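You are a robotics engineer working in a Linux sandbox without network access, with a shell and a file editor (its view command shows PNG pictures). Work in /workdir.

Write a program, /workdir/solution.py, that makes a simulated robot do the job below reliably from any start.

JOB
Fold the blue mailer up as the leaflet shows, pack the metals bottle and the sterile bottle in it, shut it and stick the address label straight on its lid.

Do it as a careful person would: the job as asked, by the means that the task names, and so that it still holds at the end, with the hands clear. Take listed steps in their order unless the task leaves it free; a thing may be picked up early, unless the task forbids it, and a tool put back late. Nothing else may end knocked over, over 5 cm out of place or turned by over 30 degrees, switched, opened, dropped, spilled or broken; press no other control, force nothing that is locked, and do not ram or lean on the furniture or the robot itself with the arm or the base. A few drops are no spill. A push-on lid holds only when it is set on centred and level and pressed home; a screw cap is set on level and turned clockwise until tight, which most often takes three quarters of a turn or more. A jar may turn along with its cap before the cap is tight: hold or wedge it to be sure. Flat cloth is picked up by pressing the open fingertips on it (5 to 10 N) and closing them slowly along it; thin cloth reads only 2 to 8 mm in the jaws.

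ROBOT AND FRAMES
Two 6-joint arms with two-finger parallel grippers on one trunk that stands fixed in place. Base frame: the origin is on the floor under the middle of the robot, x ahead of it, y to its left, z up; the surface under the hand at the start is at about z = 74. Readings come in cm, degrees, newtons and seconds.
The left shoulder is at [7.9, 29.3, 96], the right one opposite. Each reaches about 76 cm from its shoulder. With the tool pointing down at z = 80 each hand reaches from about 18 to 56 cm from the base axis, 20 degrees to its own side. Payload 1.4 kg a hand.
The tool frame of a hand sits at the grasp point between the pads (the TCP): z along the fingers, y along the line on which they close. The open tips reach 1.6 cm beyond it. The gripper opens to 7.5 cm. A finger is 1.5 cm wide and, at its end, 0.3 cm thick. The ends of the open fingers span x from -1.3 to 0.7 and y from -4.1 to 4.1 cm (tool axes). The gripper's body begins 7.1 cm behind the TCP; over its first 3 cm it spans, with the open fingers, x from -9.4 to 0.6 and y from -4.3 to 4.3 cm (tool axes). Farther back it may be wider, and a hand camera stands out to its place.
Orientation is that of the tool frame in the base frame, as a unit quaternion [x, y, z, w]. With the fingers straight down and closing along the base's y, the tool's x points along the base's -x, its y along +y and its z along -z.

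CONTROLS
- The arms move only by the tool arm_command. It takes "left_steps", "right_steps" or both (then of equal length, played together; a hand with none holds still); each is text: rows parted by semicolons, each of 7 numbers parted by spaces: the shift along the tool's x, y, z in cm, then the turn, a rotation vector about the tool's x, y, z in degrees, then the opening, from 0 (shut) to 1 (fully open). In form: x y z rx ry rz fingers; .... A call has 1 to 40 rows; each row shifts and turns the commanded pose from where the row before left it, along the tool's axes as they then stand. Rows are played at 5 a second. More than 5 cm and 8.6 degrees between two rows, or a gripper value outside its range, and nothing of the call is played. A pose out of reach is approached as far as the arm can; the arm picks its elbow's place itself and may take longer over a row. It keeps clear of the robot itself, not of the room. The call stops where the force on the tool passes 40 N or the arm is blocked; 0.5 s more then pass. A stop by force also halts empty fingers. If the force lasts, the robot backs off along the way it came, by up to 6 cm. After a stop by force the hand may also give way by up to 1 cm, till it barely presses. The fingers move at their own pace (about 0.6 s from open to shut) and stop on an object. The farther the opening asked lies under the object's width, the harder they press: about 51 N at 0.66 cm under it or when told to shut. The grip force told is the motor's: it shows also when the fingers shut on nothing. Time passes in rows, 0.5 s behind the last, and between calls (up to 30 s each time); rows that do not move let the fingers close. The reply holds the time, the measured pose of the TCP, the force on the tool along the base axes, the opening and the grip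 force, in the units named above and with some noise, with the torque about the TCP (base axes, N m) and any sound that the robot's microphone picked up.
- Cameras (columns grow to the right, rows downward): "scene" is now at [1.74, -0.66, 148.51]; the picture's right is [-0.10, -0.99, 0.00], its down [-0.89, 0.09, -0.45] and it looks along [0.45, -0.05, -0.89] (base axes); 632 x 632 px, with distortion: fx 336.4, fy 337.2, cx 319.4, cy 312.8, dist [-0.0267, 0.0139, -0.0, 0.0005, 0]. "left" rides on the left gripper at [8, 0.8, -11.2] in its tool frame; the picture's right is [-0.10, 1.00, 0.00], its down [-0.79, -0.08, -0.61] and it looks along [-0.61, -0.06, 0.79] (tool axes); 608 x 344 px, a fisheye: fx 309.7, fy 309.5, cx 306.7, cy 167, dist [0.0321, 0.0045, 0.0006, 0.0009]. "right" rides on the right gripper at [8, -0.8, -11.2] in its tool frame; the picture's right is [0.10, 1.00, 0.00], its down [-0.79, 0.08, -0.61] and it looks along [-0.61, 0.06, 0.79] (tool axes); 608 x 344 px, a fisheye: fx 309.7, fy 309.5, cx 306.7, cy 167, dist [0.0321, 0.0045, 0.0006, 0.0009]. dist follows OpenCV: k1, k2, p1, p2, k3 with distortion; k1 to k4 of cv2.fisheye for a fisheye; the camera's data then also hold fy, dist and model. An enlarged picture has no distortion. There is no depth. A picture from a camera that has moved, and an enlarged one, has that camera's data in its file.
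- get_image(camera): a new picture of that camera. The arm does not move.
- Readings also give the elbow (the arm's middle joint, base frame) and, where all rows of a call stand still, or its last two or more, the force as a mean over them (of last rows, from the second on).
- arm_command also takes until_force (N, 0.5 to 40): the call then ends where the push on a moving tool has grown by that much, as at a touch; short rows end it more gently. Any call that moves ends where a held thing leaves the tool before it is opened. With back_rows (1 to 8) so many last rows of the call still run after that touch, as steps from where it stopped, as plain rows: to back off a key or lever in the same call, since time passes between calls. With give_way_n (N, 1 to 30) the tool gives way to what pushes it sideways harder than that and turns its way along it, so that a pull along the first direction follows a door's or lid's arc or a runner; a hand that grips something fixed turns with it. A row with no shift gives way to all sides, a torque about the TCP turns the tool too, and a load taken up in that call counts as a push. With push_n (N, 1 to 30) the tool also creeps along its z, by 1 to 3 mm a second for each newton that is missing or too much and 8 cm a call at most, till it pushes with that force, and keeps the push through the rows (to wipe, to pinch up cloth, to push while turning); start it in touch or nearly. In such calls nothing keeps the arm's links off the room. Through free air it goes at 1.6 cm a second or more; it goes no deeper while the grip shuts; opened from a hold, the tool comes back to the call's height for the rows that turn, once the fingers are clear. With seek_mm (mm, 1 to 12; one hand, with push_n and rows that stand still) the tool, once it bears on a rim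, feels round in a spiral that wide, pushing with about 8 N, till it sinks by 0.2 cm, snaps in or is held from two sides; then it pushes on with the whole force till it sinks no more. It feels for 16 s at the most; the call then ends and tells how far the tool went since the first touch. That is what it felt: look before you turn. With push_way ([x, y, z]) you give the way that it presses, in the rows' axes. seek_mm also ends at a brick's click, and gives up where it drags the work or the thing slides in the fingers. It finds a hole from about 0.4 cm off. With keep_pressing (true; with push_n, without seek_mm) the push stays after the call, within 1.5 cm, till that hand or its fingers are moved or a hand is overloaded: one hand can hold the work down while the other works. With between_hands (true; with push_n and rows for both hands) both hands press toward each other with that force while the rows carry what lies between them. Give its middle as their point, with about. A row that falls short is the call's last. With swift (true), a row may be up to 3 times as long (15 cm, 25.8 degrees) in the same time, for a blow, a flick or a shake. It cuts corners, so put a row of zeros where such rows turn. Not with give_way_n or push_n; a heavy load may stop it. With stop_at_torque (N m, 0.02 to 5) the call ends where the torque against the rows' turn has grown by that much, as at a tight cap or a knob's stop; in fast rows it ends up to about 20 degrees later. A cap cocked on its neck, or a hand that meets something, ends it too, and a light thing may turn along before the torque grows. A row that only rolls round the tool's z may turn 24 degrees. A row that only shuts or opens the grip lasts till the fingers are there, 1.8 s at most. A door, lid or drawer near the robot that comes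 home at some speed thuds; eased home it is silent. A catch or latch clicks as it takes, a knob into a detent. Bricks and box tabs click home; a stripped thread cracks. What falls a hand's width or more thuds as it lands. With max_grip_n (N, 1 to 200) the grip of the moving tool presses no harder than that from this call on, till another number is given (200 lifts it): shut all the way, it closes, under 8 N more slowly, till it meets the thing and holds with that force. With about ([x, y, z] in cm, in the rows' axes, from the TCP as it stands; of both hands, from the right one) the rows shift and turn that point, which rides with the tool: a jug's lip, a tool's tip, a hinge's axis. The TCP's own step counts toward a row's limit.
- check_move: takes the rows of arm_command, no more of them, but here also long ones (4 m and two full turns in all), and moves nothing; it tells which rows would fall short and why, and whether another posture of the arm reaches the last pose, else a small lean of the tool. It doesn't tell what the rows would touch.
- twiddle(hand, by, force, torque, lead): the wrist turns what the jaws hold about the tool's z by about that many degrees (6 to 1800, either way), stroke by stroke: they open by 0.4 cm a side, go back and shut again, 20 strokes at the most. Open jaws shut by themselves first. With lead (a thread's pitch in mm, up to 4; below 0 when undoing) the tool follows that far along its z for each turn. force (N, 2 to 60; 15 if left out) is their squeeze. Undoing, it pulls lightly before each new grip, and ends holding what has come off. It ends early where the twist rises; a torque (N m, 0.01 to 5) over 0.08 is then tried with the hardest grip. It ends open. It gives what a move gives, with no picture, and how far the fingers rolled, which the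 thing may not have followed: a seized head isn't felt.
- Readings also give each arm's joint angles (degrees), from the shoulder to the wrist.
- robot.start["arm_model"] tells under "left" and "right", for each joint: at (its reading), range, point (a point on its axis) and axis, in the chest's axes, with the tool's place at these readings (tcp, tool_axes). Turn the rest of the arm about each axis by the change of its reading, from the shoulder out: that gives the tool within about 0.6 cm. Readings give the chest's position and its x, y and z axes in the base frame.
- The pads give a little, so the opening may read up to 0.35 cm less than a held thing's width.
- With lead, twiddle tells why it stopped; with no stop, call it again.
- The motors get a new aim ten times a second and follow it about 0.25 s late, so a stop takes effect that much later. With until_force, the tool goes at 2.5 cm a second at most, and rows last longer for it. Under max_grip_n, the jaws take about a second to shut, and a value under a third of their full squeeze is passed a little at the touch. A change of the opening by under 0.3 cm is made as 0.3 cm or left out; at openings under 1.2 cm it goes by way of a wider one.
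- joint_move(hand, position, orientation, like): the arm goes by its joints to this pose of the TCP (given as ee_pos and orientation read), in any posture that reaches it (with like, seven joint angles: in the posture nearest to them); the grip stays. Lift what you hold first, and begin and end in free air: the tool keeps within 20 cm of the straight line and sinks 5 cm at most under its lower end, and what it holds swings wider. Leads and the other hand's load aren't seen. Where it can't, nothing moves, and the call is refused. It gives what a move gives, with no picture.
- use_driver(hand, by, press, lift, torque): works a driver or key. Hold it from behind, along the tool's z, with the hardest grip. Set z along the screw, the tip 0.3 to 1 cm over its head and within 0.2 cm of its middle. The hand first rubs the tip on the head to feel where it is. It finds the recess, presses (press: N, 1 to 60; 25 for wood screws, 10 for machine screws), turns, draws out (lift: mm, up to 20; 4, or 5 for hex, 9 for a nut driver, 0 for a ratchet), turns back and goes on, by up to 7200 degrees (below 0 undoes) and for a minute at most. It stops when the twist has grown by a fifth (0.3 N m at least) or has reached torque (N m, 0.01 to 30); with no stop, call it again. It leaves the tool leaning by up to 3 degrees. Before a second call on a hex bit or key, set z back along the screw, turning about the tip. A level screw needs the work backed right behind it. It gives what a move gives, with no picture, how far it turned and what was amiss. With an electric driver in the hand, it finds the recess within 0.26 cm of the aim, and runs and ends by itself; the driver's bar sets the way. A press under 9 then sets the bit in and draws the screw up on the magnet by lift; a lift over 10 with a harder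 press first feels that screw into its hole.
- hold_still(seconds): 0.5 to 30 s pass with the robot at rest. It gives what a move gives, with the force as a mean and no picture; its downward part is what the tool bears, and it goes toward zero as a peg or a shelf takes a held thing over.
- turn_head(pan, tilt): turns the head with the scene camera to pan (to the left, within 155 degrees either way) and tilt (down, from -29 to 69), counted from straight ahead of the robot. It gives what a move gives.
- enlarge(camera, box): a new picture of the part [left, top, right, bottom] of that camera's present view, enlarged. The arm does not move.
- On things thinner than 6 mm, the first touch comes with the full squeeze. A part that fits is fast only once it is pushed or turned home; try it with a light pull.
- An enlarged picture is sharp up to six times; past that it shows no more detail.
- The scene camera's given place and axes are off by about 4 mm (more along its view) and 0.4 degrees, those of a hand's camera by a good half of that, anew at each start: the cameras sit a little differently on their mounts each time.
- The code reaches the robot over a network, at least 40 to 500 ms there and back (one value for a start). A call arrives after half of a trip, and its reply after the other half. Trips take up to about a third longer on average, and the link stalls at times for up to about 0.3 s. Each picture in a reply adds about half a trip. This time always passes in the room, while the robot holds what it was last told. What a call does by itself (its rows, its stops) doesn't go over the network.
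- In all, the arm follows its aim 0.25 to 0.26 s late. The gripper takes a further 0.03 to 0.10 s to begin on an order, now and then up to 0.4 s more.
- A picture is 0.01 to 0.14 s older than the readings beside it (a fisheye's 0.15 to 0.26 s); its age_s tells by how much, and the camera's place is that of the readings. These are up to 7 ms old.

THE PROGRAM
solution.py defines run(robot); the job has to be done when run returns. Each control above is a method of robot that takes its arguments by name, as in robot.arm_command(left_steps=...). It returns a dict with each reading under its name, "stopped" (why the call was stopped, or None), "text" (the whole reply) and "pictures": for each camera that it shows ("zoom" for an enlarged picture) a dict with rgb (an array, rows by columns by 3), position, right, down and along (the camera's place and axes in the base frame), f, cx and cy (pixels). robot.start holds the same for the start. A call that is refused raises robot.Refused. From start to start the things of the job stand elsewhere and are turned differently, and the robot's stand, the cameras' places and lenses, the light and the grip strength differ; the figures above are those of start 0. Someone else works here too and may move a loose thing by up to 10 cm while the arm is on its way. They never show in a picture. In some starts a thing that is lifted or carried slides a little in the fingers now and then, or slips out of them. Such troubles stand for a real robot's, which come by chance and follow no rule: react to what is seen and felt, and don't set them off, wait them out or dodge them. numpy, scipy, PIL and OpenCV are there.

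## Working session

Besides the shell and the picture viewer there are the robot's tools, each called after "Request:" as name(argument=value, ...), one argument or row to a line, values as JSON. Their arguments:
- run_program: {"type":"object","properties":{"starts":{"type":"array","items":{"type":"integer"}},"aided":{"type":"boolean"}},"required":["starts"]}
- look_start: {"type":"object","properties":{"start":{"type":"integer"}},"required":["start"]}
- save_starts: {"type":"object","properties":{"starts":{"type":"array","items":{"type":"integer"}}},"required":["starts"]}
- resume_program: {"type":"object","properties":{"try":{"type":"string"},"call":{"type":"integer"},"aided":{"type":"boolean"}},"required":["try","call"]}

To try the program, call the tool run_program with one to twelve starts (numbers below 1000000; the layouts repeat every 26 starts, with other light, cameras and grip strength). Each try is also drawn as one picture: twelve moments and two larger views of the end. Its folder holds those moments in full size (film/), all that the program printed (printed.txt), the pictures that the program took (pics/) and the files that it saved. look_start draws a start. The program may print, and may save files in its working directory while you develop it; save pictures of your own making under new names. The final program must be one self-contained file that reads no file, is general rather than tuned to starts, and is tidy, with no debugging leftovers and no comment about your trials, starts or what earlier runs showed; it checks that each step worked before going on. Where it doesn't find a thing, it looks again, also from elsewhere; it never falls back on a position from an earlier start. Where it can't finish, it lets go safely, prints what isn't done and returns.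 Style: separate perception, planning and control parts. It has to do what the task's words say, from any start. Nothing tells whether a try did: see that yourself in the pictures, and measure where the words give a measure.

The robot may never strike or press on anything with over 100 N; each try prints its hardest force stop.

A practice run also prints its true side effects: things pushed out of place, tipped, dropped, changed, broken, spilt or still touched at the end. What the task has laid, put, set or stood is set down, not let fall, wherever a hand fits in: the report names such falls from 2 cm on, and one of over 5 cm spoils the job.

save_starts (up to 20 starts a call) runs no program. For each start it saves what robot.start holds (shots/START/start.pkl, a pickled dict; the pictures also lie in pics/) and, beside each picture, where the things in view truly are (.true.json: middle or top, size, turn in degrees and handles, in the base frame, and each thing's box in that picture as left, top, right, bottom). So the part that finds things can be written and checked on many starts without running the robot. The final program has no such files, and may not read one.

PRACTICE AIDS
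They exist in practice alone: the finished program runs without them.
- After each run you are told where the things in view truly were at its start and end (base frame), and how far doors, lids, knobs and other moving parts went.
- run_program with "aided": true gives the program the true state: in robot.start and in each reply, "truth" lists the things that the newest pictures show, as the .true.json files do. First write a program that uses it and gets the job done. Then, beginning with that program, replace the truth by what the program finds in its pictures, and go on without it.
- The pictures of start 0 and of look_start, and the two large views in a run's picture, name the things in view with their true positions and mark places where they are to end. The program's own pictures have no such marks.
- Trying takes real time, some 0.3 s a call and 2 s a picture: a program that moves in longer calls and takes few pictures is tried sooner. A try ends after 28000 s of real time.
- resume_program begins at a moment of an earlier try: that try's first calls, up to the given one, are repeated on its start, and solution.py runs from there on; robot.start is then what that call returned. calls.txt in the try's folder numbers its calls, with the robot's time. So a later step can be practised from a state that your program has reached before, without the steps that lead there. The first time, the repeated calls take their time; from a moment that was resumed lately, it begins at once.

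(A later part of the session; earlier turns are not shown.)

```bash
cd /workdir && cat p/48_hands.py
```

```text
class Hands:
    """The moves that the job is made of. Each begins and ends in free air, unless it takes hold of something."""

    def __init__(self, body, scene):
        self.body, self.scene, self.arms = body, scene, body.arms

    # ---- Free air ----

    def travel(self, hand, aim, carrying=None, grip=Body.FULL_GRIP):
        """A move round whatever is in the way; carrying names a bottle that is in the hand."""
        arm, other = self.arms[hand], self.arms[OTHER[hand]]
        balls = np.vstack([card_balls(self.scene.mailer, 0.6), self.scene.bench.balls(carrying)])
        aim = within_reach(arm.chain, aim.with_gap(arm.aim.gap) if aim.gap is None else aim)
        surroundings = Surroundings(arm.chain, hand, other.chain, other.aim, balls)
        clear, speed, turn = (4.5, 2, 5) if carrying else (2.5, 3.5, 7.5)
        for _ in range(3):
            route = surroundings.route(arm.aim.but(), aim, clear)
            self.body.move({hand: route}, speed, turn, grip=grip, free=not carrying, holding=bool(carrying))
            if np.linalg.norm(arm.aim.tip - aim.tip) < 3:
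                return
        raise Trouble(f'the {hand} arm does not get through')

    def go(self, aims):
        for hand, aim in aims.items():
            if np.linalg.norm(self.arms[hand].aim.tip - aim.tip) > 3:
                self.travel(hand, aim)

    def rest(self, hands=HANDS):
        self.go({hand: rest_aim(hand, self.scene.mailer) for hand in hands})

    def park(self, out=0.0):
        self.go({hand: park_aim(hand, out) for hand in HANDS})

    def withdraw(self):
        """Stops pushing, lets go and backs off along the fingers, after a move that went wrong."""
        low = {hand: arm.actual.but(gap=arm.aim.gap) for hand, arm in self.arms.items() if arm.aim.tip[2] < TABLE + 16}
        with contextlib.suppress(Trouble):
            self.body.move(low, rows=4)
        for hand in low:
            with contextlib.suppress(Trouble):
                loose = self.arms[hand].actual.but(gap=min(JAW, self.arms[hand].gap + 1.5))
                self.body.move({hand: loose}, rows=5)
                self.body.move({hand: loose.but(3 * Z - 4 * loose.axes[:, 2])}, speed=1)

    def let_go(self, hand, gap):
        """Eases the grip and the push together and then opens the jaws; gives the aim at which the hand is left."""
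        arm = self.arms[hand]
        held, loose = arm.aim, arm.actual.but(gap=gap)
        easing = [held.toward(loose, part).with_gap(arm.gap - 0.33) for part in (0.25, 0.5, 0.7, 0.85)]
        self.body.move({hand: easing + [loose] * 4}, rows=1)
        return arm.aim

    def calibrate(self, hand):
        """Learns an arm's errors from its camera's pictures of the flat blank; gives their misfit in pixels."""
        arm, blank, sightings = self.arms[hand], self.scene.mailer, []
        for aim in sighting_aims(arm.chain, hand, blank, self.scene.bench.balls()):
            self.travel(hand, aim)
            sighting = Sighting(self.body.hand_view(hand), arm)
            if sighting.match(blank, arm.errors):
                sightings.append(sighting)
        self.scene.check_unmoved()
        if len(sightings) < 5:
            raise Trouble('too few pictures show the blank')
        errors, misfits = fit_arm(blank, sightings)
        arm.believe(errors)
        return np.mean(misfits)

    # ---- Pressing and sliding ----

    def press(self, aims, force):
        """Stands fingertips, which are just over their aims, on the card and keeps them pressing."""
        self.body.move({hand: [aim, aim.but(push=-force * Z)] for hand, aim in aims.items()}, speed=0.5)
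        for _ in range(2):
            self.body.move({hand: self.arms[hand].actual.but(gap=aim.gap, push=-force * Z) for hand, aim in aims.items()}, rows=2)

    def pin(self, aims, force, approach=PIN_APPROACH):
        """Holds the mailer down at each hand's aim; approach gives the shifts that lead there."""
        ways = {hand: shifted(self.scene.mailer, hand, aim, approach) for hand, aim in aims.items()}
        for hand, way in ways.items():
            self.travel(hand, way[0])
        self.scene.check_unmoved()
        self.body.move({hand: way[1:] for hand, way in ways.items()}, free=True)
        self.press(aims, force)
        self.scene.mailer = self.scene.mailer.resting_on('base')

    def unpin(self, hands, approach=PIN_APPROACH):
        here = {hand: self.arms[hand].actual.but(gap=self.arms[hand].aim.gap) for hand in hands}
        self.body.move({hand: shifted(self.scene.mailer, hand, here[hand], [(0, 0, 0), *approach[::-1]]) for hand in hands})

    def set_level(self):
        """Presses the base down again when the blank has tipped onto its back wall."""
        mailer = self.scene.mailer
        hand = 'left' if mailer.origin[1] > 0 else 'right'
        self.pin({hand: base_pin(mailer, hand, 0, 2)}, 6, TIPPED_APPROACH)
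        self.unpin([hand])

    def slide(self, stroke, path, force):
        """Drags the mailer along a path, as far as the stroke goes, with fingertips that press on it."""
        self.pin({hand: aims[0] for hand, aims in stroke.items()}, force)
        lifts = {hand: (self.arms[hand].aim.tip - aims[0].tip) * Z for hand, aims in stroke.items()}
        self.body.move({hand: dragging([aim.but(lifts[hand]) for aim in aims], force) for hand, aims in stroke.items()}, rows=3)
        self.scene.mailer = path[min(map(len, stroke.values())) - 1].resting_on('base')
        self.unpin(stroke)

    def take_front_wall(self, hand):
        aim = on_front_wall(self.scene.mailer, hand, 4.5)
        self.travel(hand, aim.but(6 * Z))
        self.scene.check_unmoved()
        self.body.move({hand: aim}, free=True)
        self.body.move({hand: aim.with_gap(0)}, rows=5)
        self.scene.mailer = self.scene.mailer.resting_on('base')

    def leave_front_wall(self, hand):
        here = self.arms[hand].actual
        self.body.move({hand: [here.but(gap=0), here.but(gap=4.5)]}, rows=4)
        self.body.move({hand: here.but(7 * Z, gap=4.5)})

    def tow(self, hand, path):
        """Takes the mailer along a path by its front wall."""
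        self.take_front_wall(hand)
        aims = [on_front_wall(pose, hand) for pose in path]
        self.body.move({hand: [aim.but(0.4 * Z) for aim in aims] + aims[-1:]}, speed=1, turn=3)
        self.scene.mailer = path[-1].resting_on('base')
        self.leave_front_wall(hand)

    def shift(self, path):
        """Takes the folded box along a path between the two hands."""
        for hand in HANDS:
            self.travel(hand, at_side_wall(path[0], hand, 3).but(5 * Z))
        self.scene.check_unmoved()
        self.body.move({hand: at_side_wall(path[0], hand, 2) for hand in HANDS}, free=True)
        self.body.move({hand: [at_side_wall(path[0], hand)] + [at_side_wall(pose, hand, 0, 4) for pose in path]
                        for hand in HANDS}, rows=3)
        self.scene.mailer = path[-1]
        self.body.move({hand: [at_side_wall(path[-1], hand, off) for off in (0, 3)] for hand in HANDS}, rows=4)

    def touch_off(self, hand, aim):
        """How much too high the fingertips are read, as felt on the flat card under an aim."""
        low = aim.but(Z * (TABLE + CARD + standoff(aim.axes, Z) - aim.tip[2]))
        self.travel(hand, low.but(6 * Z))
        self.body.move({hand: low.but(1.2 * Z)}, free=True)
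        self.body.move({hand: [low, low.but(-0.4 * Z, push=-3 * Z)]}, speed=0.4)
        excess = self.arms[hand].actual.tip[2] - low.tip[2]
        self.body.move({hand: low.but((excess + 1) * Z)}, speed=0.4)
        return excess

    # ---- Folding ----

    def prise(self, plan, top):
        """Lifts the edge of a flat flap by tilting the hand so far."""
        hand, move, press = plan.hand, self.body.move, plan.press
        snug, rest = plan.span - 0.9, 0.45 * top
        self.travel(hand, plan.aim(-1, 0.6, 8))
        self.scene.check_unmoved()
        move({hand: plan.aim(-1, 0.6, 1)}, free=True)
        move({hand: [plan.aim(-1, 0.6), plan.aim(-1, 0.6, 0, 8, None, 0.4)]}, speed=0.3)
        pinching = ([plan.aim(-1, 0, 0, 8, snug, 0.4)] * 3
                    + [plan.aim(-1, 0, 0, force, snug, 3 / force) for force in np.linspace(8, press, 4)])
        tilting = ([plan.aim(-1, -0.3, 0, press, plan.shut, 3 / press)] * 2
                   + [plan.aim(tilt, -0.3, 0, press, plan.shut, max(0, 0.1 - tilt / 20)) for tilt in range(1, top + 1, 3)])
        easing = ([plan.aim(tilt, -0.3, 0, press, plan.shut, 0) for tilt in np.arange(top - 2, rest, -3)]
                  + [plan.aim(rest, -0.3, 0, press / 2, plan.shut, 0)])
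        move({hand: pinching}, rows=1, grip=plan.grip)
        with contextlib.suppress(Stopped):
            move({hand: tilting}, rows=1, grip=plan.grip)
        move({hand: easing}, rows=1, grip=plan.grip)
        wide = min(JAW, self.arms[hand].gap + 1.4)
        move({hand: plan.aim(rest, -0.3, 0, 0, wide)}, rows=4)
        move({hand: [plan.aim(rest, -0.3, 2, 0, wide), plan.aim(10, 0, 8, 0, wide)]})

    def push_round(self, fold, hand, excess=0.0):
        """Pushes a panel round its crease; the mailer has to be held."""
        mailer = self.scene.mailer
        before, forth, back, after = fold.in_reach(self.arms[hand].chain, mailer, hand).aims(mailer, hand)
        self.travel(hand, before[0])
        self.body.move({hand: [aim.but(excess * Z) for aim in before[1:]]}, free=True)
        forth = [aim.but(excess * Z, push=aim.push) for aim in forth]
        relaxed = self.body.follow(hand, forth, fold.lead, fold.braced, speed=fold.speed)
        self.body.move({hand: back + after} | relaxed, speed=1.3)

    def raise_side(self, wall):
        """Rolls a side wall over its ears, and keeps it between the jaws."""
        hand, other, move, mailer = wall.hand, OTHER[wall.hand], self.body.move, wall.mailer
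        arm, wedge, roll, holding = self.arms[hand], wall.wedge(), wall.roll(), on_front_wall(mailer, other).but(push=-10 * Z)
        self.take_front_wall(other)
        if mailer.angles[hand + ' outer'] < 30:
            self.travel(hand, wedge[0].but(5 * Z))
            move({hand: wedge[0]}, free=True)
            move({other: on_front_wall(mailer, other, 0, wall.TILT).but(0.3 * Z)}, turn=2)
            move({hand: wedge[1]}, speed=1.2)
            move({other: holding}, turn=2)
            self.body.follow(hand, wedge[2:], lead=2, speed=1)
        else:
            self.travel(hand, shifted(mailer, hand, roll[0], [(3, 0, 2)])[0])
            move({hand: roll[0], other: holding})
        for aim in roll[1:-1]:
            move({hand: aim}, speed=0.65, grip=25, trimmed=aim is not roll[1])
            arm.take_up_lag(0.6)
        if arm.actual.tip[2] > arm.aim.tip[2] + 1.5:
            raise Trouble('the side wall does not go round')
        self.leave_front_wall(other)
        self.rest([other])
        move({hand: roll[-1]}, speed=0.65, grip=25, trimmed=True)
        move({hand: roll[-1].with_gap(0)}, rows=5, trimmed=True)
        if not 0.3 < arm.gap < 2:
            raise Trouble('the side wall does not fold double')
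        if arm.gap > 1:
            move({hand: wall.rocked(10, 30)}, rows=6)

    def lock_side(self, wall, clicked):
        """Leans the jaws in, farther and farther, till the tabs of the wall between them have clicked."""
        hand, move = wall.hand, self.body.move
        for fresh_grips in (2, 1, 0):
            move({hand: wall.rocked(0)}, rows=5)
            for lean in (-12, -17, -22, -27, -32):
                if not clicked():
                    move({hand: wall.rocked(lean, -150)}, rows=6)
            loose = self.let_go(hand, 3.4)
            if clicked() or not fresh_grips:
                break
            move({hand: [wall.rocked(0).but(gap=gap) for gap in (2.2, 0)]}, rows=6, grip=25)
        move({hand: loose.but(-8 * loose.axes[:, 2])})

    def hold_lid(self, hand):
        """Takes the standing lid between the jaws, reaching over a wing that is still flat."""
        mailer = self.scene.mailer
        self.travel(hand, beside_lid(mailer, hand))
        self.scene.check_unmoved()
        self.body.move({hand: [astride_lid(mailer, hand, out, 3, 6) for out in (0.5, -2.2)]}, free=True)
        self.body.move({hand: astride_lid(mailer, hand, -2.2, 0, 0)}, rows=6)

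    def let_go_of_lid(self, hand):
        self.body.move({hand: astride_lid(self.scene.mailer, hand, -2.2, 3, 6)}, rows=5)
        self.body.move({hand: beside_lid(self.scene.mailer, hand)})

    def pinch_wing(self, hand):
        """Takes a wing round its crease and holds it to the lid; the mailer has to be held till then.

        If the jaws shut on the lid alone, the finger went too wide round the wing; if on nothing, it stayed behind the lid.
        """
        arm, mailer = self.arms[hand], self.scene.mailer
        for _ in range(3):
            aims = wing_wrap(mailer, hand)
            self.travel(hand, shifted(mailer, hand, aims[0], [(3, 0.5, 4)])[0])
            self.body.move({hand: aims[0]}, free=True)
            relaxed = self.body.follow(hand, aims, lead=4, braced=True, speed=1.2)
            self.body.move({hand: astride_lid(mailer, hand, -2.2, 0.2, 0)} | relaxed, rows=7)
            if arm.gap > 1.6 * CARD:
                return
            too_wide = arm.gap > 0.3 * CARD
            if too_wide:
                self.let_go_of_lid(hand)
            else:
                self.body.move({hand: shifted(mailer, hand, arm.aim, [(0, 1.5, 0), (7, 2, 2)])})
            mailer = mailer.moved(*mailer.world((0.7 if too_wide else -0.7) * Y)[:2], mailer.yaw)
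        raise Trouble('the wing slips off the finger')

    def let_go_of_wing(self, hand):
        aims = [aim.but(push=aim.push / 2) for aim in wing_wrap(self.scene.mailer, hand, 1.6)[:-7:-1]]
        self.body.move({hand: aims[0]}, rows=6)
        self.body.move({hand: aims + shifted(self.scene.mailer, hand, aims[-1], [(2, 0, 0)])}, speed=0.4)
        self.body.move({hand: shifted(self.scene.mailer, hand, aims[-1], [(6, 0, 4)])}, speed=1.2)

    def look_from_side(self):
        """Brings the angles of the lid and the tuck flap up to date with a hand's camera."""
        mailer = self.scene.mailer
        hand = max(HANDS, key=lambda each: room(self.arms[each].chain, side_view(mailer, each)))
        self.travel(hand, side_view(mailer, hand))
        self.scene.mailer = fit_lid(self.body.hand_view(hand), mailer)

    def bend_lid(self, hand):
        (far, near), forth, back = Shutting(self.scene.mailer, hand).bending()
        self.travel(hand, far)
        self.scene.check_unmoved()
        self.body.move({hand: near}, free=True)
        self.body.follow(hand, forth, speed=0.8)
        self.body.move({hand: back}, speed=1)

    def shut(self, hand):
        """Shuts the lid; the tuck flap's spring pushes the mailer back against the other hand."""
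        other, mailer, move = OTHER[hand], self.scene.mailer, self.body.move
        stop = backstop(mailer, other)
        self.pin({other: stop}, 16, BACKSTOP_APPROACH)
        play = (self.arms[other].actual.tip - stop.tip) @ mailer.axes[:, 1]
        plan = Shutting(mailer.moved(*mailer.world(play * Y)[:2], mailer.yaw), hand)
        far, near = plan.approach()
        self.travel(hand, far)
        move({hand: near}, free=True)
        for aims in plan.leading():
            self.body.reach(hand, aims, speed=0.8)
        for aim in plan.pressing():
            move({hand: aim}, speed=0.5)
        loose = self.arms[hand].actual.but(gap=JAW)
        move({hand: [loose, loose.but(3 * Z)]}, speed=0.5)
        move({hand: loose.but(14 * Z)})
        self.unpin([other], BACKSTOP_APPROACH)

    # ---- Bottles ----

    BOTTLE_GRIP = 18

    def carry(self, name, plan):
        """Takes a bottle where the hand's camera sees it and sets it down at the plan's goal.

        It is put back if the mailer has been moved meanwhile, or if it lands on something.
        """
        hand, bottles = plan.hand, self.scene.bench.bottles
        move = functools.partial(self.body.move, grip=self.BOTTLE_GRIP, holding=True)
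        self.travel(hand, plan.taking(bottles[name])[0])
        seen = fit_bottle(self.body.hand_view(hand), name, bottles[name], 3, 20)
        if not seen:
            raise Trouble(f'the {name} is no longer where it was')
        _, over, down = plan.taking(seen)
        move({hand: [over, down]}, speed=1)
        move({hand: down.with_gap(0)}, rows=7)
        if not BOTTLE - 0.6 < self.arms[hand].gap < BOTTLE + 1:
            raise Trouble(f'the {name} was not gripped')
        back = [down.but(height * Z, gap=0) for height in LOWERING]
        move({hand: back[0]}, speed=1)
        for way, bottles[name] in ((plan.setting(), plan.goal), (back, seen)):
            self.travel(hand, way[0], name, self.BOTTLE_GRIP)
            if way is not back and self.scene.has_moved():
                continue
            move({hand: way[1:-1]}, speed=1.2)
            move({hand: way[-1].but(push=-2 * Z)}, speed=0.4)
            if way is back or self.arms[hand].actual.tip[2] < way[-1].tip[2] + 1.4:
                break
            move({hand: way[-2::-1]}, speed=1.2)
        loose = self.arms[hand].actual.but(0.1 * Z, gap=BOTTLE + 1.2)
        self.body.move({hand: loose}, rows=4)
        self.body.move({hand: [loose.but(-5 * loose.axes[:, 2]), loose.but(Z - 11 * loose.axes[:, 2])]}, speed=1.2)

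    # ---- Label ----

    def take_label(self, grip):
        hand, move, bench = grip.hand, self.body.move, self.scene.bench
        self.travel(hand, grip.taking(bench.feeder)[0].but(4 * Z))
        seen = fit_label(self.body.hand_view(hand), bench.feeder, FEEDER_TOP, turn=10)
        if not seen:
            raise Trouble('the label is no longer where it was')
        before, under, closing, held = grip.taking(seen)
        move({hand: before}, free=True)
        move({hand: under}, speed=0.6)
        move({hand: [closing, held]}, rows=5)
        move({hand: grip.peeling(seen)}, speed=0.5)

    def line_up_label(self, grip):
        """Holds the label over its place; gives that place as the hand has to aim at it."""
        place = aimed = label_place(self.scene.mailer)
        expected, height, slope = grip.hovering(place)
        for _ in range(2):
            self.body.move({grip.hand: grip.laying(aimed)[0]}, speed=0.6)
            seen = self.scene.label_near(expected, height, slope)
            if seen:
                aside = seen.local(expected.origin)[0]
                aimed = Frame(*aimed.world(aside * X)[:2], aimed.yaw + wrap(expected.yaw - seen.yaw))
        return aimed

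    def lay_label(self, grip):
        """Lays the held label on the lid; the other hand holds it there while the fingers come off its glue."""
        hand, other, move, mailer = grip.hand, OTHER[grip.hand], self.body.move, self.scene.mailer
        self.go({hand: grip.laying(label_place(mailer))[0]})
        place = self.line_up_label(grip)
        laying = grip.laying(place)
        move({hand: laying[:2]}, speed=0.6)
        move({hand: laying[2:]}, speed=0.4)
        self.pin({other: on_label(mailer, other, 1.6)}, 14, LABEL_APPROACH)
        loose, clear, lifted = grip.leaving(place)
        move({hand: loose}, rows=6)
        move({hand: clear}, speed=0.3)
        move({hand: lifted})

    def rub_label(self, hand):
        """Presses the label on, place by place, with a hand that already stands on it."""
        for v in (3.2, 0, -1.6, -3.2):
            here, aim = self.arms[hand].aim, on_label(self.scene.mailer, hand, v)
            self.body.move({hand: [here.but(), here.but(1.8 * Z), aim.but(1.8 * Z), aim] + [aim.but(push=-8 * Z)] * 2}, speed=0.6)
        self.unpin([hand], LABEL_APPROACH)
```

```bash
cd /workdir && cat p/50_job.py p/45_scene.py
```

```text
# ======================================================================================================
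# The job
# ======================================================================================================

BOTTLES = tuple(CAP_CHANNEL)
HEAD_TILT = 62
TUCK_REST = 58


def both(parts, value):
    return {f'{hand} {part}': value for hand in HANDS for part in parts}


class Job:
    """The steps in their order. Each is checked with the cameras, and tried again if it didn't work."""

    def __init__(self, body):
        self.body, self.scene = body, Scene(body)
        self.hands, self.bench = Hands(body, self.scene), self.scene.bench
        self.chains = {hand: arm.chain for hand, arm in body.arms.items()}

    @property
    def mailer(self):
        return self.scene.mailer

    @property
    def angles(self):
        return self.scene.mailer.angles

    def expect(self, angles):
        self.scene.mailer = self.mailer.folded(angles)

    def steps(self):
        return {'finding the things': self.survey,
                'laying the blank square': self.lay_out,
                'checking the arms against the blank': self.calibrate,
                'raising the front and back walls': self.raise_walls,
                'turning the ears in': self.fold_ears,
                'rolling the side walls': self.roll_sides,
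                'folding the wings and the tuck flap': self.fold_lid_flaps,
                'packing the bottles': self.pack,
                'shutting the lid': self.shut,
                'sticking the label on': self.stick_label}

    def run(self):
        left = self.steps()
        try:
            for name, step in self.steps().items():
                step()
                del left[name]
        except Exception as trouble:
            print(f'Stopped because {trouble}. Not done: {", ".join(left)}.')
            self.hands.withdraw()
        with contextlib.suppress(Trouble):
            self.hands.park()

    # ---- What the steps share ----

    def insist(self, fault, work, look, done, passable=None, tries=4):
        """Works and looks till the work is done; after the last try a passable result will do."""
        for _ in range(tries):
            if done():
                return
            try:
                work()
            except Trouble:
                self.hands.withdraw()
            look()
        if not (passable or done)():
            raise Trouble(fault)

    def look(self, ranges=None, guesses=({},)):
        self.hands.rest()
        if self.scene.look(ranges, guesses) < 0.85:
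            self.hands.park()
            turn = 60 if self.angles['front'] > 65 else 180
            self.scene.mailer = self.scene.finder(self.body.overview()).search(self.mailer, 25, turn)
            if self.scene.look(ranges, guesses) < 0.7:
                raise Trouble('the mailer does not look as it should')
        if self.angles['base'] > 30:
            self.hands.set_level()
            self.hands.rest()
            self.scene.look(ranges, guesses)

    def find(self, *names):
        """Looks for things; for those that aren't seen at once, again with the head turned and the arms elsewhere."""
        for out, pan in ((8, 0), (0, 14), (10, -14)):
            self.hands.park(out)
            view = self.body.turn_head(pan, HEAD_TILT)
            names = [name for name in names if not self.scene.find(view, name)]
            if not names:
                break
        if pan:
            self.body.turn_head(0, HEAD_TILT)
        if names:
            raise Trouble(f'the {names[0]} is not to be seen')

    def hand_for(self, thing):
        return 'left' if thing.origin[1] > self.mailer.origin[1] else 'right'

    def set_aside(self, name, card, suits):
        bottle, others = self.bench.bottles[name], self.bench.balls(name)
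        hand = self.hand_for(bottle)
        plan = plan_carry(self.chains[hand], hand, bottle, spots_aside(hand, bottle, self.bench, others, card, suits),
                          ASIDE_LEANS, np.vstack([others, card_balls(self.mailer, 0.6)]))
        if not plan:
            raise Trouble(f'the {name} is out of reach')
        self.hands.carry(name, plan)

    def clear_away(self, path, needs):
        """Sets aside the bottles that are in the way of the mailer on a path, or of the hands' aims."""
        card = np.vstack([pose.cloud()[::3] for pose in path])

        def clear(bottle):
            return not in_the_way(self.chains, bottle, card, needs)

        for name in [name for name, bottle in self.bench.bottles.items() if not is_inside(self.mailer, bottle)]:
            self.insist(f'the {name} is in the way', lambda: self.set_aside(name, card, clear), lambda: self.find(name),
                        lambda: clear(self.bench.bottles[name]), lambda: True, tries=2)

    def make_room(self, needs, hands=HANDS, from_edge=6.0, ample=9.0):
        """Moves the mailer and the bottles as a step needs it, and gives the hand that suits the step best.

        Needs gives the aims of the step for a mailer and a leading hand.
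        """
        for _ in range(3):
            start = self.mailer
            square = start.moved(*start.origin[:2], FACING) if abs(wrap(start.yaw - FACING)) > 6 else start
            places = {hand: best_place(self.chains, square, self.bench, needs(square, hand), from_edge, ample) for hand in hands}
            hand = min(hands, key=lambda each: places[each][1])
            goal = places[hand][0]
            path = straight_path(start, goal.world(MIDDLE), wrap(goal.yaw - start.yaw))
            self.clear_away(path, needs(goal, hand))
            if not goal.near(start, 1, 1):
                self.move_mailer(path)
            if goal.near(self.mailer, 2.5, 7):
                break
        return hand

    def move_mailer(self, path):
        try:
            if self.angles['lid'] > 20 and min(self.angles[f'{hand} outer'] for hand in HANDS) > 80:
                self.hands.shift(path)
            elif self.angles['front'] > 65:
                self.hands.tow(towing_hand(self.chains, path, self.bench.balls()), path)
            else:
                self.hands.slide(sliding_stroke(path), path, 11)
        except Trouble:
            self.hands.withdraw()
        self.look()

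    # ---- Getting ready ----

    def survey(self):
        self.hands.park()
        self.scene.survey_bench(self.body.turn_head(0, HEAD_TILT))
        self.find('mailer', 'label', *BOTTLES)

    def lay_out(self):
        """Turns the blank's front wall to the robot, which takes a fingertip of each hand."""
        goal = best_place(self.chains, Mailer(40, 4, FACING), self.bench, {}, FRONT_ON_TABLE)[0]

        def work():
            slip = np.clip(0.4 * wrap(FACING - self.mailer.yaw), -12, 12)
            path = turning_path(self.mailer, goal.moved(*goal.origin[:2], FACING + slip), self.bench)
            stroke = turning_stroke(self.chains, path, self.bench)
            self.clear_away(path, stroke)
            self.hands.slide(stroke, path, 9)

        self.insist('the blank does not turn', work, self.look, lambda: goal.near(self.mailer, 5, 7),
                    lambda: goal.near(self.mailer, 12, 20), tries=10)

    def calibrate(self):
        """Finds the head camera's error, and each arm's from its camera's pictures of the flat blank."""
        def look():
            self.hands.park()
            self.scene.look()

        look()
        self.scene.calibrate_head()
        for hand in HANDS:
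            misfits = []
            self.insist(f'the {hand} camera does not find the blank', lambda: misfits.append(self.hands.calibrate(hand)), look,
                        lambda: any(misfit < 1.0 for misfit in misfits), lambda: bool(misfits), tries=3)

    # ---- Folding ----

    def prise(self, flap, creases, hands, tops, enough, least, from_edge=6.0):
        """Lifts a flat flap till its creases keep so much of a bend that a finger gets under it."""
        tops = itertools.chain(tops, itertools.repeat(tops[-1]))

        def work():
            top = next(tops)
            hand = self.make_room(lambda mailer, each: Prising(mailer, each, flap).needs(top), hands, from_edge)
            self.hands.prise(Prising(self.mailer, hand, flap), top)

        def lifted(angle):
            return lambda: sum(self.angles[name] for name in creases) >= angle

        self.insist(f'the {creases[0]} flap does not come up', work, lambda: self.look(dict.fromkeys(creases, (0, 36))),
                    lifted(enough), lifted(least), tries=6)

    def fold_wall(self, fold, enough, least, ear_angle=None):
        """Pushes the front or the back wall round; past upright its ears meet the side flaps and bend outward."""
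        name, ears = fold.panel, [f'{fold.panel} ear']

        def work():
            hand = self.make_room(fold.needs)
            other, excess = OTHER[hand], 0.0
            if name == 'front' and self.angles[name] < 30:
                on_base = self.mailer.aim((SIDE[hand] * 5.5, -2, 0), attitude(hand, *fold.keys[0][3:]), 0)
                excess = self.hands.touch_off(hand, on_base)
                self.hands.rest([hand])
            self.hands.pin({other: fold.pin(self.mailer, other)}, fold.force, OPEN_APPROACH)
            self.hands.push_round(fold, hand, excess)
            self.expect({name: max(rest_after(fold.keys[-1][0]), self.angles[name])})
            self.expect(both(ears, ear_angle) if ear_angle else {})
            self.hands.rest([hand])
            self.hands.unpin([other], OPEN_APPROACH)

        ranges = {name: (0, 110)} | both(ears, (-60, 30))
        if name == 'back':
            ranges |= {'lid': (-18, 30)} | both(['wing'], (-18, 42))
        self.insist(f'the {name} wall does not stay up', work, lambda: self.look(ranges),
                    lambda: self.angles[name] >= enough, lambda: self.angles[name] >= least)

    def raise_walls(self):
        self.prise('front', ['front'], HANDS, (25, 37), 13, 9, FRONT_ON_TABLE)
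        if self.angles['back'] + self.angles['base'] < 14:
            hand = self.make_room(lambda mailer, each: {each: Prising(mailer, each, 'back ear').needs(34)[each]
                                                        + Prising(mailer, each, 'back').needs(49)[each]})
            self.prise('back ear', [f'{hand} back ear'], [hand], (36, 42), 9, 6)
            self.prise('back', ['back', 'base'], [hand], (49,), 14, 10)
        self.fold_wall(BACK_UP, 38, 30)
        self.fold_wall(FRONT_OVER, 83, 76, -36)
        self.fold_wall(BACK_OVER, 83, 76, -25)

    def fold_ears(self):
        for hand in HANDS:
            self.fold_ears_of(hand)

    def fold_ears_of(self, hand):
        other, ears = OTHER[hand], {fold.name(hand): fold for fold in (BACK_EAR, FRONT_EAR)}

        def below(angle):
            return [name for name in ears if self.angles[name] < angle]

        def needs(mailer, _):
            return {hand: [aim for name in below(72) for aim in ears[name].needs(mailer, hand)[hand]],
                    other: [base_pin(mailer, other)]}

        def work():
            self.make_room(needs, [hand])
            self.hands.pin({other: base_pin(self.mailer, other)}, 24)
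            for name in below(72):
                self.hands.push_round(ears[name], hand)
                self.expect({name: 82})
            self.hands.unpin([other])

        ranges = dict.fromkeys(ears, (-30, 102)) | dict.fromkeys(('front', 'back'), (70, 100))
        self.insist(f'the {hand} ears do not stay in', work, lambda: self.look(ranges),
                    lambda: not below(72), lambda: not below(55))

    def roll_sides(self):
        """A wing that is bent forward only lets the side flap pass while the back wall still leans back."""
        for hand in sorted(HANDS, key=lambda hand: -self.angles[f'{hand} wing']):
            self.roll_side(hand)

    def roll_side(self, hand):
        """A side wall is locked when both its tabs have clicked and it stays upright."""
        creases = [f'{hand} {part}' for part in ('inner', 'top', 'outer')]
        locked, sprung, flat = (dict(zip(creases, angles)) for angles in ((90, 90, 90), (70, 30, 50), (0, 0, 0)))
        locked |= dict.fromkeys(('front', 'back', f'{hand} front ear', f'{hand} back ear'), 90)

        def clicked():
            return self.body.clicks >= 2

        def upright():
            return self.angles[creases[2]] > 80

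        def work():
            self.make_room(lambda mailer, _: SideWall(mailer, hand).needs(), [hand])
            wall = SideWall(self.mailer, hand)
            self.body.clicks *= upright()
            self.hands.raise_side(wall)
            self.hands.lock_side(wall, clicked)

        def look():
            self.look({creases[2]: (0, 96)}, [locked, sprung, flat])
            if upright() and clicked():
                self.expect(locked)
            elif self.angles[creases[2]] > 30:
                self.expect(dict(zip(creases, (60, 40))))

        self.insist(f'the {hand} wall does not lock', work, look, lambda: clicked() and upright(), tries=5)
        self.scene.locked |= set(locked)

    def fold_lid_flaps(self):
        """One hand holds the lid while the other folds; the jaws get the firmer hold over the flatter wing."""
        wings = {hand: f'{hand} wing' for hand in HANDS}

        def work():
            more_bent = [hand for hand in HANDS if self.angles[wings[hand]] > self.angles[wings[OTHER[hand]]] - 8]
            hand = self.make_room(lid_flap_needs, more_bent)
            other, hands = OTHER[hand], self.hands
            flat = self.angles[wings[other]] < 30
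            if flat:
                hands.hold_lid(other)
            else:
                hands.take_front_wall(hand)
                hands.pinch_wing(other)
                hands.leave_front_wall(hand)
            if self.angles['tuck'] < 35:
                hands.push_round(TUCK, hand)
                self.expect({'tuck': TUCK_REST})
            hands.pinch_wing(hand)
            if flat:
                hands.let_go_of_lid(other)
                hands.pinch_wing(other)
            for each in (other, hand):
                hands.let_go_of_wing(each)
            self.expect(both(['wing'], 103))

        def folded(wing):
            return lambda: min(self.angles[name] for name in wings.values()) >= wing and self.angles['tuck'] >= 35

        def look():
            self.look({'lid': (-18, 30)} | both(['wing'], (-30, 110)), [{'tuck': TUCK_REST}, {'tuck': 5}])
            self.hands.look_from_side()

        self.insist("the lid's flaps do not stay in", work, look, folded(85), folded(75))
        self.scene.locked |= set(wings.values())

    # ---- Packing, shutting and labelling ----

    def laying_grip(self):
        hand = self.hand_for(self.bench.feeder)
        return LabelGrip(hand, label_grip(self.chains[hand], hand, self.bench.feeder).heading, 22)

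    def make_room_to_finish(self):
        """Puts the mailer where it can stay for the last three steps, and gives the hand that shuts it best."""
        laying, packing = self.laying_grip(), {self.hand_for(bottle) for bottle in self.bench.bottles.values()}

        def needs(mailer, hand):
            steps = Shutting(mailer, hand).needs(), laying_needs(mailer, laying)
            return {each: [aim for step in steps for aim in step[each]] + packing_needs(mailer, each) * (each in packing)
                    for each in HANDS}

        return self.make_room(needs, ample=17)

    def pack(self):
        def look():
            self.find(*BOTTLES)
            self.scene.look({'lid': (-18, 30)})

        self.find(*BOTTLES)
        self.make_room_to_finish()
        for name in sorted(BOTTLES, key=lambda name: np.linalg.norm(self.bench.bottles[name].origin - self.mailer.origin)):
            self.insist(f'the {name} is not in the mailer', lambda: self.pack_bottle(name), look,
                        lambda: is_inside(self.mailer, self.bench.bottles[name]), tries=5)
        self.bench.bottles.clear()

    def pack_bottle(self, name):
        """Sets a bottle in the mailer; one that lies so that no grip serves for this is first laid down elsewhere."""
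        hand, others = self.hand_for(self.bench.bottles[name]), self.bench.loose(name)
        slot = max((-SIDE[hand] * SLOT, SIDE[hand] * SLOT),
                   key=lambda u: min(6, distance([self.mailer.world((u, 0, 1.5))], others)))
        balls = np.vstack([self.bench.balls(name), card_balls(self.mailer, 0.6)])

        def packing(bottle):
            return plan_carry(self.chains[hand], hand, bottle, spots_inside(self.mailer, hand, slot), PACKING_LEANS, balls)

        plan = packing(self.bench.bottles[name])
        if plan:
            self.hands.carry(name, plan)
        else:
            self.set_aside(name, self.mailer.cloud(), packing)

    def shut(self):
        shut = {'lid': 90, 'tuck': 90} | both(['wing'], 92)

        def look(*guesses):
            self.look({'lid': (-18, 90)}, [{}, *guesses])
            self.hands.look_from_side()

        def lid(angle):
            return lambda: self.angles['lid'] >= angle

        self.hands.look_from_side()
        self.insist('the lid does not bend', lambda: self.hands.bend_lid(self.make_room_to_finish()),
                    lambda: look({'lid': 32}), lid(24), lid(12), tries=3)
        self.insist('the lid does not stay shut', lambda: self.hands.shut(self.make_room_to_finish()),
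                    lambda: look(shut, {'lid': 48}), lid(83))
        self.expect(shut)

    def stick_label(self):
        self.find('label')
        laying, taken = self.laying_grip(), []
        hand = laying.hand

        def take():
            self.make_room(lambda mailer, _: laying_needs(mailer, laying), [hand])
            self.hands.take_label(label_grip(self.chains[hand], hand, self.bench.feeder))
            self.hands.travel(hand, laying.laying(label_place(self.mailer))[0])
            if not self.scene.label_near(self.bench.feeder, FEEDER_TOP):
                taken.append(hand)

        def look():
            if not taken:
                self.find('label')
                self.look()

        self.insist('the label does not come off its feeder', take, look, lambda: taken)
        if self.scene.has_moved():
            self.look()
        self.hands.lay_label(laying)
        self.hands.rest([hand])
        self.hands.rub_label(OTHER[hand])
        self.look()
        label = self.scene.label_near(label_place(self.mailer), LID_TOP)
        if not label or abs(wrap(label.yaw - self.mailer.yaw)) > 8:
            raise Trouble('the label is not seen straight on the lid')


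def run(robot):
    Job(Body(robot)).run()


class Scene:
    """What the cameras have told of the mailer and of the things round it."""

    def __init__(self, body):
        self.body, self.mailer, self.bench = body, Mailer(42, 0, FACING), Bench()
        self.other_blue, self.locked = np.zeros((0, 3)), set()

    def finder(self, view):
        return MailerFinder(view, self.other_blue)

    def close_up(self):
        cloud = self.mailer.cloud()
        return self.body.zoom((cloud.min(0) + cloud.max(0)) / 2, 27)

    def look(self, ranges=None, guesses=({},)):
        """Brings the mailer up to date; ranges gives the angles that creases may have, and guesses their likely ones."""
        finder, guesses = self.finder(self.close_up()), [self.mailer.folded(angles) for angles in guesses]
        if 5 < self.mailer.angles['base'] + self.mailer.angles['back'] < 65:
            guesses = [guess.resting_on(name) for guess in guesses for name in ('base', 'back')]
        self.mailer, overlap = max((finder.fit(guess, ranges or {}, self.locked) for guess in guesses), key=lambda fit: fit[1])
        return overlap

    def label_near(self, guess, height, slope=0.0):
        return fit_label(self.body.zoom(guess.world(height * Z), 12), guess, height, slope)

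    def has_moved(self):
        return self.finder(self.close_up()).stray(self.mailer) > 0.1

    def check_unmoved(self):
        if self.has_moved():
            raise Trouble('the mailer is no longer where it was')

    def find(self, view, name):
        """Looks for a thing in a wide view, and then closely at each place where it may be; tells whether it was found."""
        if name == 'mailer':
            self.mailer = self.finder(view).search(self.mailer, 35, 180)
            return self.look() > 0.85
        if name == 'label':
            fits = (self.label_near(guess, FEEDER_TOP) for guess in spot_labels(view, self.bench.edge))
        else:
            fits = (fit_bottle(self.body.zoom(guess.origin, 12), name, guess) for guess in spot_bottles(view, name))
        found = next(filter(None, itertools.islice(fits, 3)), None)
        if found and name == 'label':
            self.bench.feeder = found
        elif found:
            self.bench.bottles[name] = found
        return bool(found)

    def survey_bench(self, view):
        self.bench.edge = table_edge(view)
        self.bench.leaflet, self.other_blue = find_leaflet(view)

    def calibrate_head(self):
        view = self.close_up()
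        self.body.head_error = fit_head(view, self.mailer)
        view.pose = view.corrected(self.body.head_error)
        self.mailer = self.finder(view).refine(self.mailer, {})
```

```bash
cd /workdir && cat p/40_control.py
```

```text
# ======================================================================================================
# Control
# ======================================================================================================

class Stopped(Trouble):
    """The robot stopped a move; the hands that moved no longer press."""


class Arm:
    """One arm: where it truly is, where it is aimed, and the commands that take it there.

    The joints are soft and stick, so each is commanded beyond its goal by its dead band, in the way that it
    moves, and further by the angle that makes the wanted push. The dead band grows with the joint's load.
    """

    BAND_PER_LOAD = np.array([.12, .12, .12, .5, .8, .8])
    TRIM_LIMIT = np.array([1.2, 1.5, 1.5, 5, 5, 3])

    def __init__(self, start, hand):
        self.hand, self.chain, self.errors = hand, Chain(start, hand), Errors()
        self.bands = {1: np.array([.45, .1, .12, .5, .65, .75]), -1: -np.array([.45, .48, .4, .7, .88, .82])}
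        self.lessons = {1: np.ones(6), -1: np.ones(6)}
        self.sense, self.travel, self.band, self.trim, self.torque = np.zeros((5, 6))
        self.read(start)
        self.command, self.goal, self.sent = self.q.copy(), self.q.copy(), self.reading
        self.aim = self.actual.but(gap=min(JAW, self.gap))

    def read(self, reply):
        def value(name):
            return reply[f'{self.hand}_{name}']

        self.reading = np.array(value('ee_pos')), Rotation.from_quat(value('orientation')).as_matrix()
        self.q = self.chain.solve(*self.reading, np.array(value('joint angles'))[Chain.USED])[0]
        self.gap = value('opening')

    def slack(self, q, sense):
        return self.errors.slack(self.chain.load(q) - self.torque, sense)

    @property
    def actual(self):
        p, r = self.chain.pose(self.q + self.slack(self.q, self.sense))
        return Aim(p + TIP * r[:, 2] + self.errors.base, r, self.gap)

    def believe(self, errors):
        self.errors = errors
        self.aim = self.actual.but(gap=self.aim.gap)
        self.goal = self.q.copy()

    def commands(self, way):
        """The pose to command for each aim of a way."""
        poses, turned_at = [], self.goal if self.trim.any() else self.q
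        self.travel = np.zeros(6)
        for aim in way:
            _, axes, jac = self.chain.jacobian(self.goal)
            self.torque = jac.T @ np.r_[aim.push, aim.twist + np.cross(TIP * axes[:, 2], aim.push)] / 100
            slack = self.slack(self.goal, self.sense / 2)
            self.goal = self.chain.solve(aim.tcp - self.errors.base, aim.axes, self.goal + slack)[0] - slack
            step = self.goal - turned_at
            moves = np.abs(step) > 0.06
            sense = np.where(moves, np.sign(step), self.sense)
            self.travel = self.travel * (sense == self.sense) + np.abs(step) * moves
            self.sense, turned_at = sense, np.where(moves, self.goal, turned_at)
            self.band = (self.bands[1] * (sense > 0) + self.bands[-1] * (sense < 0)
                         + sense * self.BAND_PER_LOAD * np.abs(self.chain.load(self.goal) - self.torque))
            lead = self.band - self.errors.backlash * sense / 2 + self.trim + np.degrees(self.torque / Chain.STIFFNESS)
            command = self.goal + lead / max(1, np.linalg.norm(jac[:3] @ np.radians(lead)) / Chain.MOST_LEAD)
            self.command = np.clip(command, self.chain.limits[:, 0] + 0.3, self.chain.limits[:, 1] - 0.3)
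            tcp, axes = self.chain.pose(self.command)
            poses.append((tcp + max(0, -from_trunk(tcp, axes)) * X, axes, aim.gap))
        self.aim = way[-1]
        return poses

    def learn_bands(self, q_before):
        """After a move through free air, the lag of each joint that moved is its dead band."""
        moved = (self.travel > 0.8) & (np.abs(self.q - q_before) > 0.5)
        for sense, band in self.bands.items():
            taught = moved & (self.sense == sense)
            self.lessons[sense] = np.minimum(self.lessons[sense] + taught, 8)
            band += np.clip(self.command - self.q - self.band, -0.6, 0.6) * taught / self.lessons[sense]

    def take_up_lag(self, gain=0.8):
        """Adds what the joints lag behind their goal to the commands that follow."""
        lag = self.goal - self.errors.backlash * self.sense / 2 - self.q
        self.trim = np.clip(self.trim + gain * lag, -self.TRIM_LIMIT, self.TRIM_LIMIT)

    def lost_track(self):
        return np.abs(self.command - self.q - self.band).max() > 3.0

    def way(self, aims, speed, turn, rows):
        """One aim a row from the present aim through the given ones, easing out at the end."""
        way, last = [self.aim], self.aim
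        for aim in aims:
            aim = within_reach(self.chain, aim.with_gap(last.gap) if aim.gap is None else aim)
            count = rows or int(np.ceil(max(np.linalg.norm(aim.tcp - last.tcp) / speed,
                                            np.linalg.norm(rotvec_of(last.axes.T @ aim.axes)) / turn,
                                            np.linalg.norm(aim.push - last.push) / 4, 1) - 1e-6))
            way += [last.toward(aim, (i + 1) / count) for i in range(count)]
            last = aim
        before = Aim(way[-2].tip, way[-2].axes, last.gap, last.push, last.twist)
        size = max(np.linalg.norm(last.tcp - before.tcp) / 0.35, np.linalg.norm(rotvec_of(before.axes.T @ last.axes)))
        parts = (.5, .8, .93) if size > 3 else (.6, .88) if size > 1.5 else ()
        return way[1:-1] + [before.toward(last, part) for part in parts] + [last]


class Body:
    """The robot's two arms and cameras."""

    FULL_GRIP = 200

    def __init__(self, robot):
        self.robot = robot
        self.arms = {hand: Arm(robot.start, hand) for hand in HANDS}
        self.reply = robot.start
        self.head_error = np.zeros(6)
        self.head_picture = None
        self.clicks = 0

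    def call(self, control, **arguments):
        self.reply = getattr(self.robot, control)(**arguments)
        self.clicks += sum(line.count('click') for line in self.reply['text'].splitlines() if line.startswith('heard'))
        if 'left_ee_pos' in self.reply:
            for arm in self.arms.values():
                arm.read(self.reply)
        return self.reply

    def turn_head(self, pan, tilt):
        self.call('turn_head', pan=pan, tilt=tilt)
        return self.overview()

    def overview(self):
        self.head_picture = self.call('get_image', camera='scene')['pictures']['scene']
        return View(self.head_picture, self.head_error)

    def zoom(self, centre, half):
        """An enlarged picture of the head camera that shows so many cm to each side of a point."""
        whole = View(self.head_picture, self.head_error)
        size = np.array(whole.rgb.shape[1::-1])
        side = min(size.min(), int(2 * half * whole.focal[0] / ((centre - whole.pose[0]) @ whole.pose[1][:, 2])))
        corner = np.clip(whole.project(centre) - side / 2, 0, size - side).astype(int)
        reply = self.call('enlarge', camera='scene', box=[*corner.tolist(), *(corner + side).tolist()])
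        return View(reply['pictures']['zoom'], self.head_error)

    def hand_view(self, hand):
        """A picture of a hand's camera, placed where the arm's errors say that it truly is."""
        self.call('hold_still', seconds=0.5)
        view, arm = View(self.call('get_image', camera=hand)['pictures'][hand]), self.arms[hand]
        view.pose = Sighting(view, arm).camera(arm.errors)
        return view

    def move(self, aims, speed=2.0, turn=5.0, rows=None, grip=FULL_GRIP, free=False, trimmed=False, holding=False):
        """Takes each hand through its aims; speed and turn are per row."""
        before = {hand: self.arms[hand].q.copy() for hand in aims}
        for hand in aims:
            self.arms[hand].trim *= trimmed
        poses = {hand: self.arms[hand].commands(self.arms[hand].way(way if isinstance(way, list) else [way],
                                                                    speed, turn, rows))
                 for hand, way in aims.items()}
        self._play(poses, grip, holding)
        if free:
            for hand in aims:
                arm = self.arms[hand]
                if arm.lost_track():
                    self.reset(hand)
                else:
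                    arm.learn_bands(before[hand])

    def reach(self, hand, aims, **options):
        """Takes a hand through aims against a load, and presses on while it lags behind the last."""
        arm = self.arms[hand]
        for way in (aims, aims[-1:] * 2, aims[-1:] * 2):
            self.move({hand: way}, trimmed=True, **options)
            arm.take_up_lag(0.6)
            if np.linalg.norm(arm.actual.tip - arm.aim.tip) < 0.6:
                break

    def follow(self, hand, aims, lead=2, braced=False, **options):
        """Takes a hand along aims against a load, never aiming far ahead of where it has got to.

        If braced, the other hand, which holds the work, pushes back; gives the aim that relaxes it.
        """
        arm, reached, aimed = self.arms[hand], 0, -1
        holding = {OTHER[hand]: self.arms[OTHER[hand]].aim} if braced else {}
        tips = np.array([aim.tip for aim in aims])
        for _ in range(len(aims) // lead + 6):
            aimed, first = min(max(aimed, reached + lead), len(aims) - 1), max(aimed, reached - 1) + 1
            way = aims[min(first, aimed):aimed + 1]
            self.move({hand: way} | {other: [held.against(aim) for aim in way] for other, held in holding.items()},
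                      trimmed=True, **options)
            reached = int(np.linalg.norm(tips - arm.actual.tip, axis=1).argmin())
            if reached == len(aims) - 1:
                break
            if reached > aimed + 2:
                arm.trim *= 0
            else:
                arm.take_up_lag()
        return holding

    def reset(self, hand):
        """Commands the arm's present pose outright, so that the robot's aim is known again."""
        arm = self.arms[hand]
        pose = arm.reading
        try:
            self.call('joint_move', hand=hand, position=pose[0].tolist(),
                      orientation=Rotation.from_matrix(pose[1]).as_quat().tolist())
        except self.robot.Refused:
            pose = arm.chain.pose(arm.q + arm.band)
        arm.sent, arm.command = pose, arm.chain.solve(*pose, arm.q)[0]
        arm.believe(arm.errors)

    def _in_step(self, poses):
        """The hands' poses as lists of equal length, with steps that are too long divided."""
        rows, last = {hand: [] for hand in poses}, {hand: self.arms[hand].sent for hand in poses}
        for i in range(max(map(len, poses.values()))):
            goal = {hand: way[min(i, len(way) - 1)] for hand, way in poses.items()}
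            turn = {hand: rotvec_of(last[hand][1].T @ goal[hand][1]) for hand in poses}
            count = 1 + int(max(max(np.linalg.norm(goal[hand][0] - last[hand][0]) / 4.8,
                                    np.linalg.norm(turn[hand]) / 8.3) for hand in poses))
            for hand in poses:
                (p, r), (end, _, gap) = last[hand][:2], goal[hand]
                rows[hand] += [(p + (end - p) * k / count, r @ turn_of(turn[hand] * k / count), gap)
                               for k in range(1, count + 1)]
            last = goal
        return rows

    def _play(self, poses, grip, holding):
        """Plays the poses. The robot also stops where mere card slips out of the jaws; from there the move goes on."""
        while any(poses.values()):
            rows, steps = self._in_step(poses), {}
            for hand, way in rows.items():
                arm, text = self.arms[hand], []
                for p, r, gap in way[:40]:
                    at, axes = arm.sent
                    numbers = [*axes.T @ (p - at), *rotvec_of(axes.T @ r), np.clip(gap / JAW, 0, 1)]
                    text.append(' '.join(f'{number:.4f}' for number in numbers))
                    arm.sent = p, r
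                steps[hand + '_steps'] = ';'.join(text)
            stopped, played = self.call('arm_command', max_grip_n=grip, **steps)['stopped'], 40
            if stopped and (holding or 'left the tool' not in stopped):
                self._take_stop(rows)
                raise Stopped(stopped)
            if stopped:
                played = min(int(stopped.split()[3]), len(way) - 1)
                rows |= {hand: [(*arm.sent, arm.aim.gap)] * len(way) for hand, arm in self.arms.items() if hand not in rows}
                for arm in self.arms.values():
                    arm.sent = arm.reading
            poses = {hand: way[played:] for hand, way in rows.items()}

    def _take_stop(self, moved):
        """After a stop both arms are aimed where they are; a hand that held the work down presses again."""
        pushes = {hand: arm.aim.push for hand, arm in self.arms.items() if hand not in moved}
        for arm in self.arms.values():
            arm.sent, arm.command = arm.reading, arm.q.copy()
            arm.believe(arm.errors)
        for hand, push in pushes.items():
            if push.any():
                self.move({hand: self.arms[hand].aim.but(push=push)})
```

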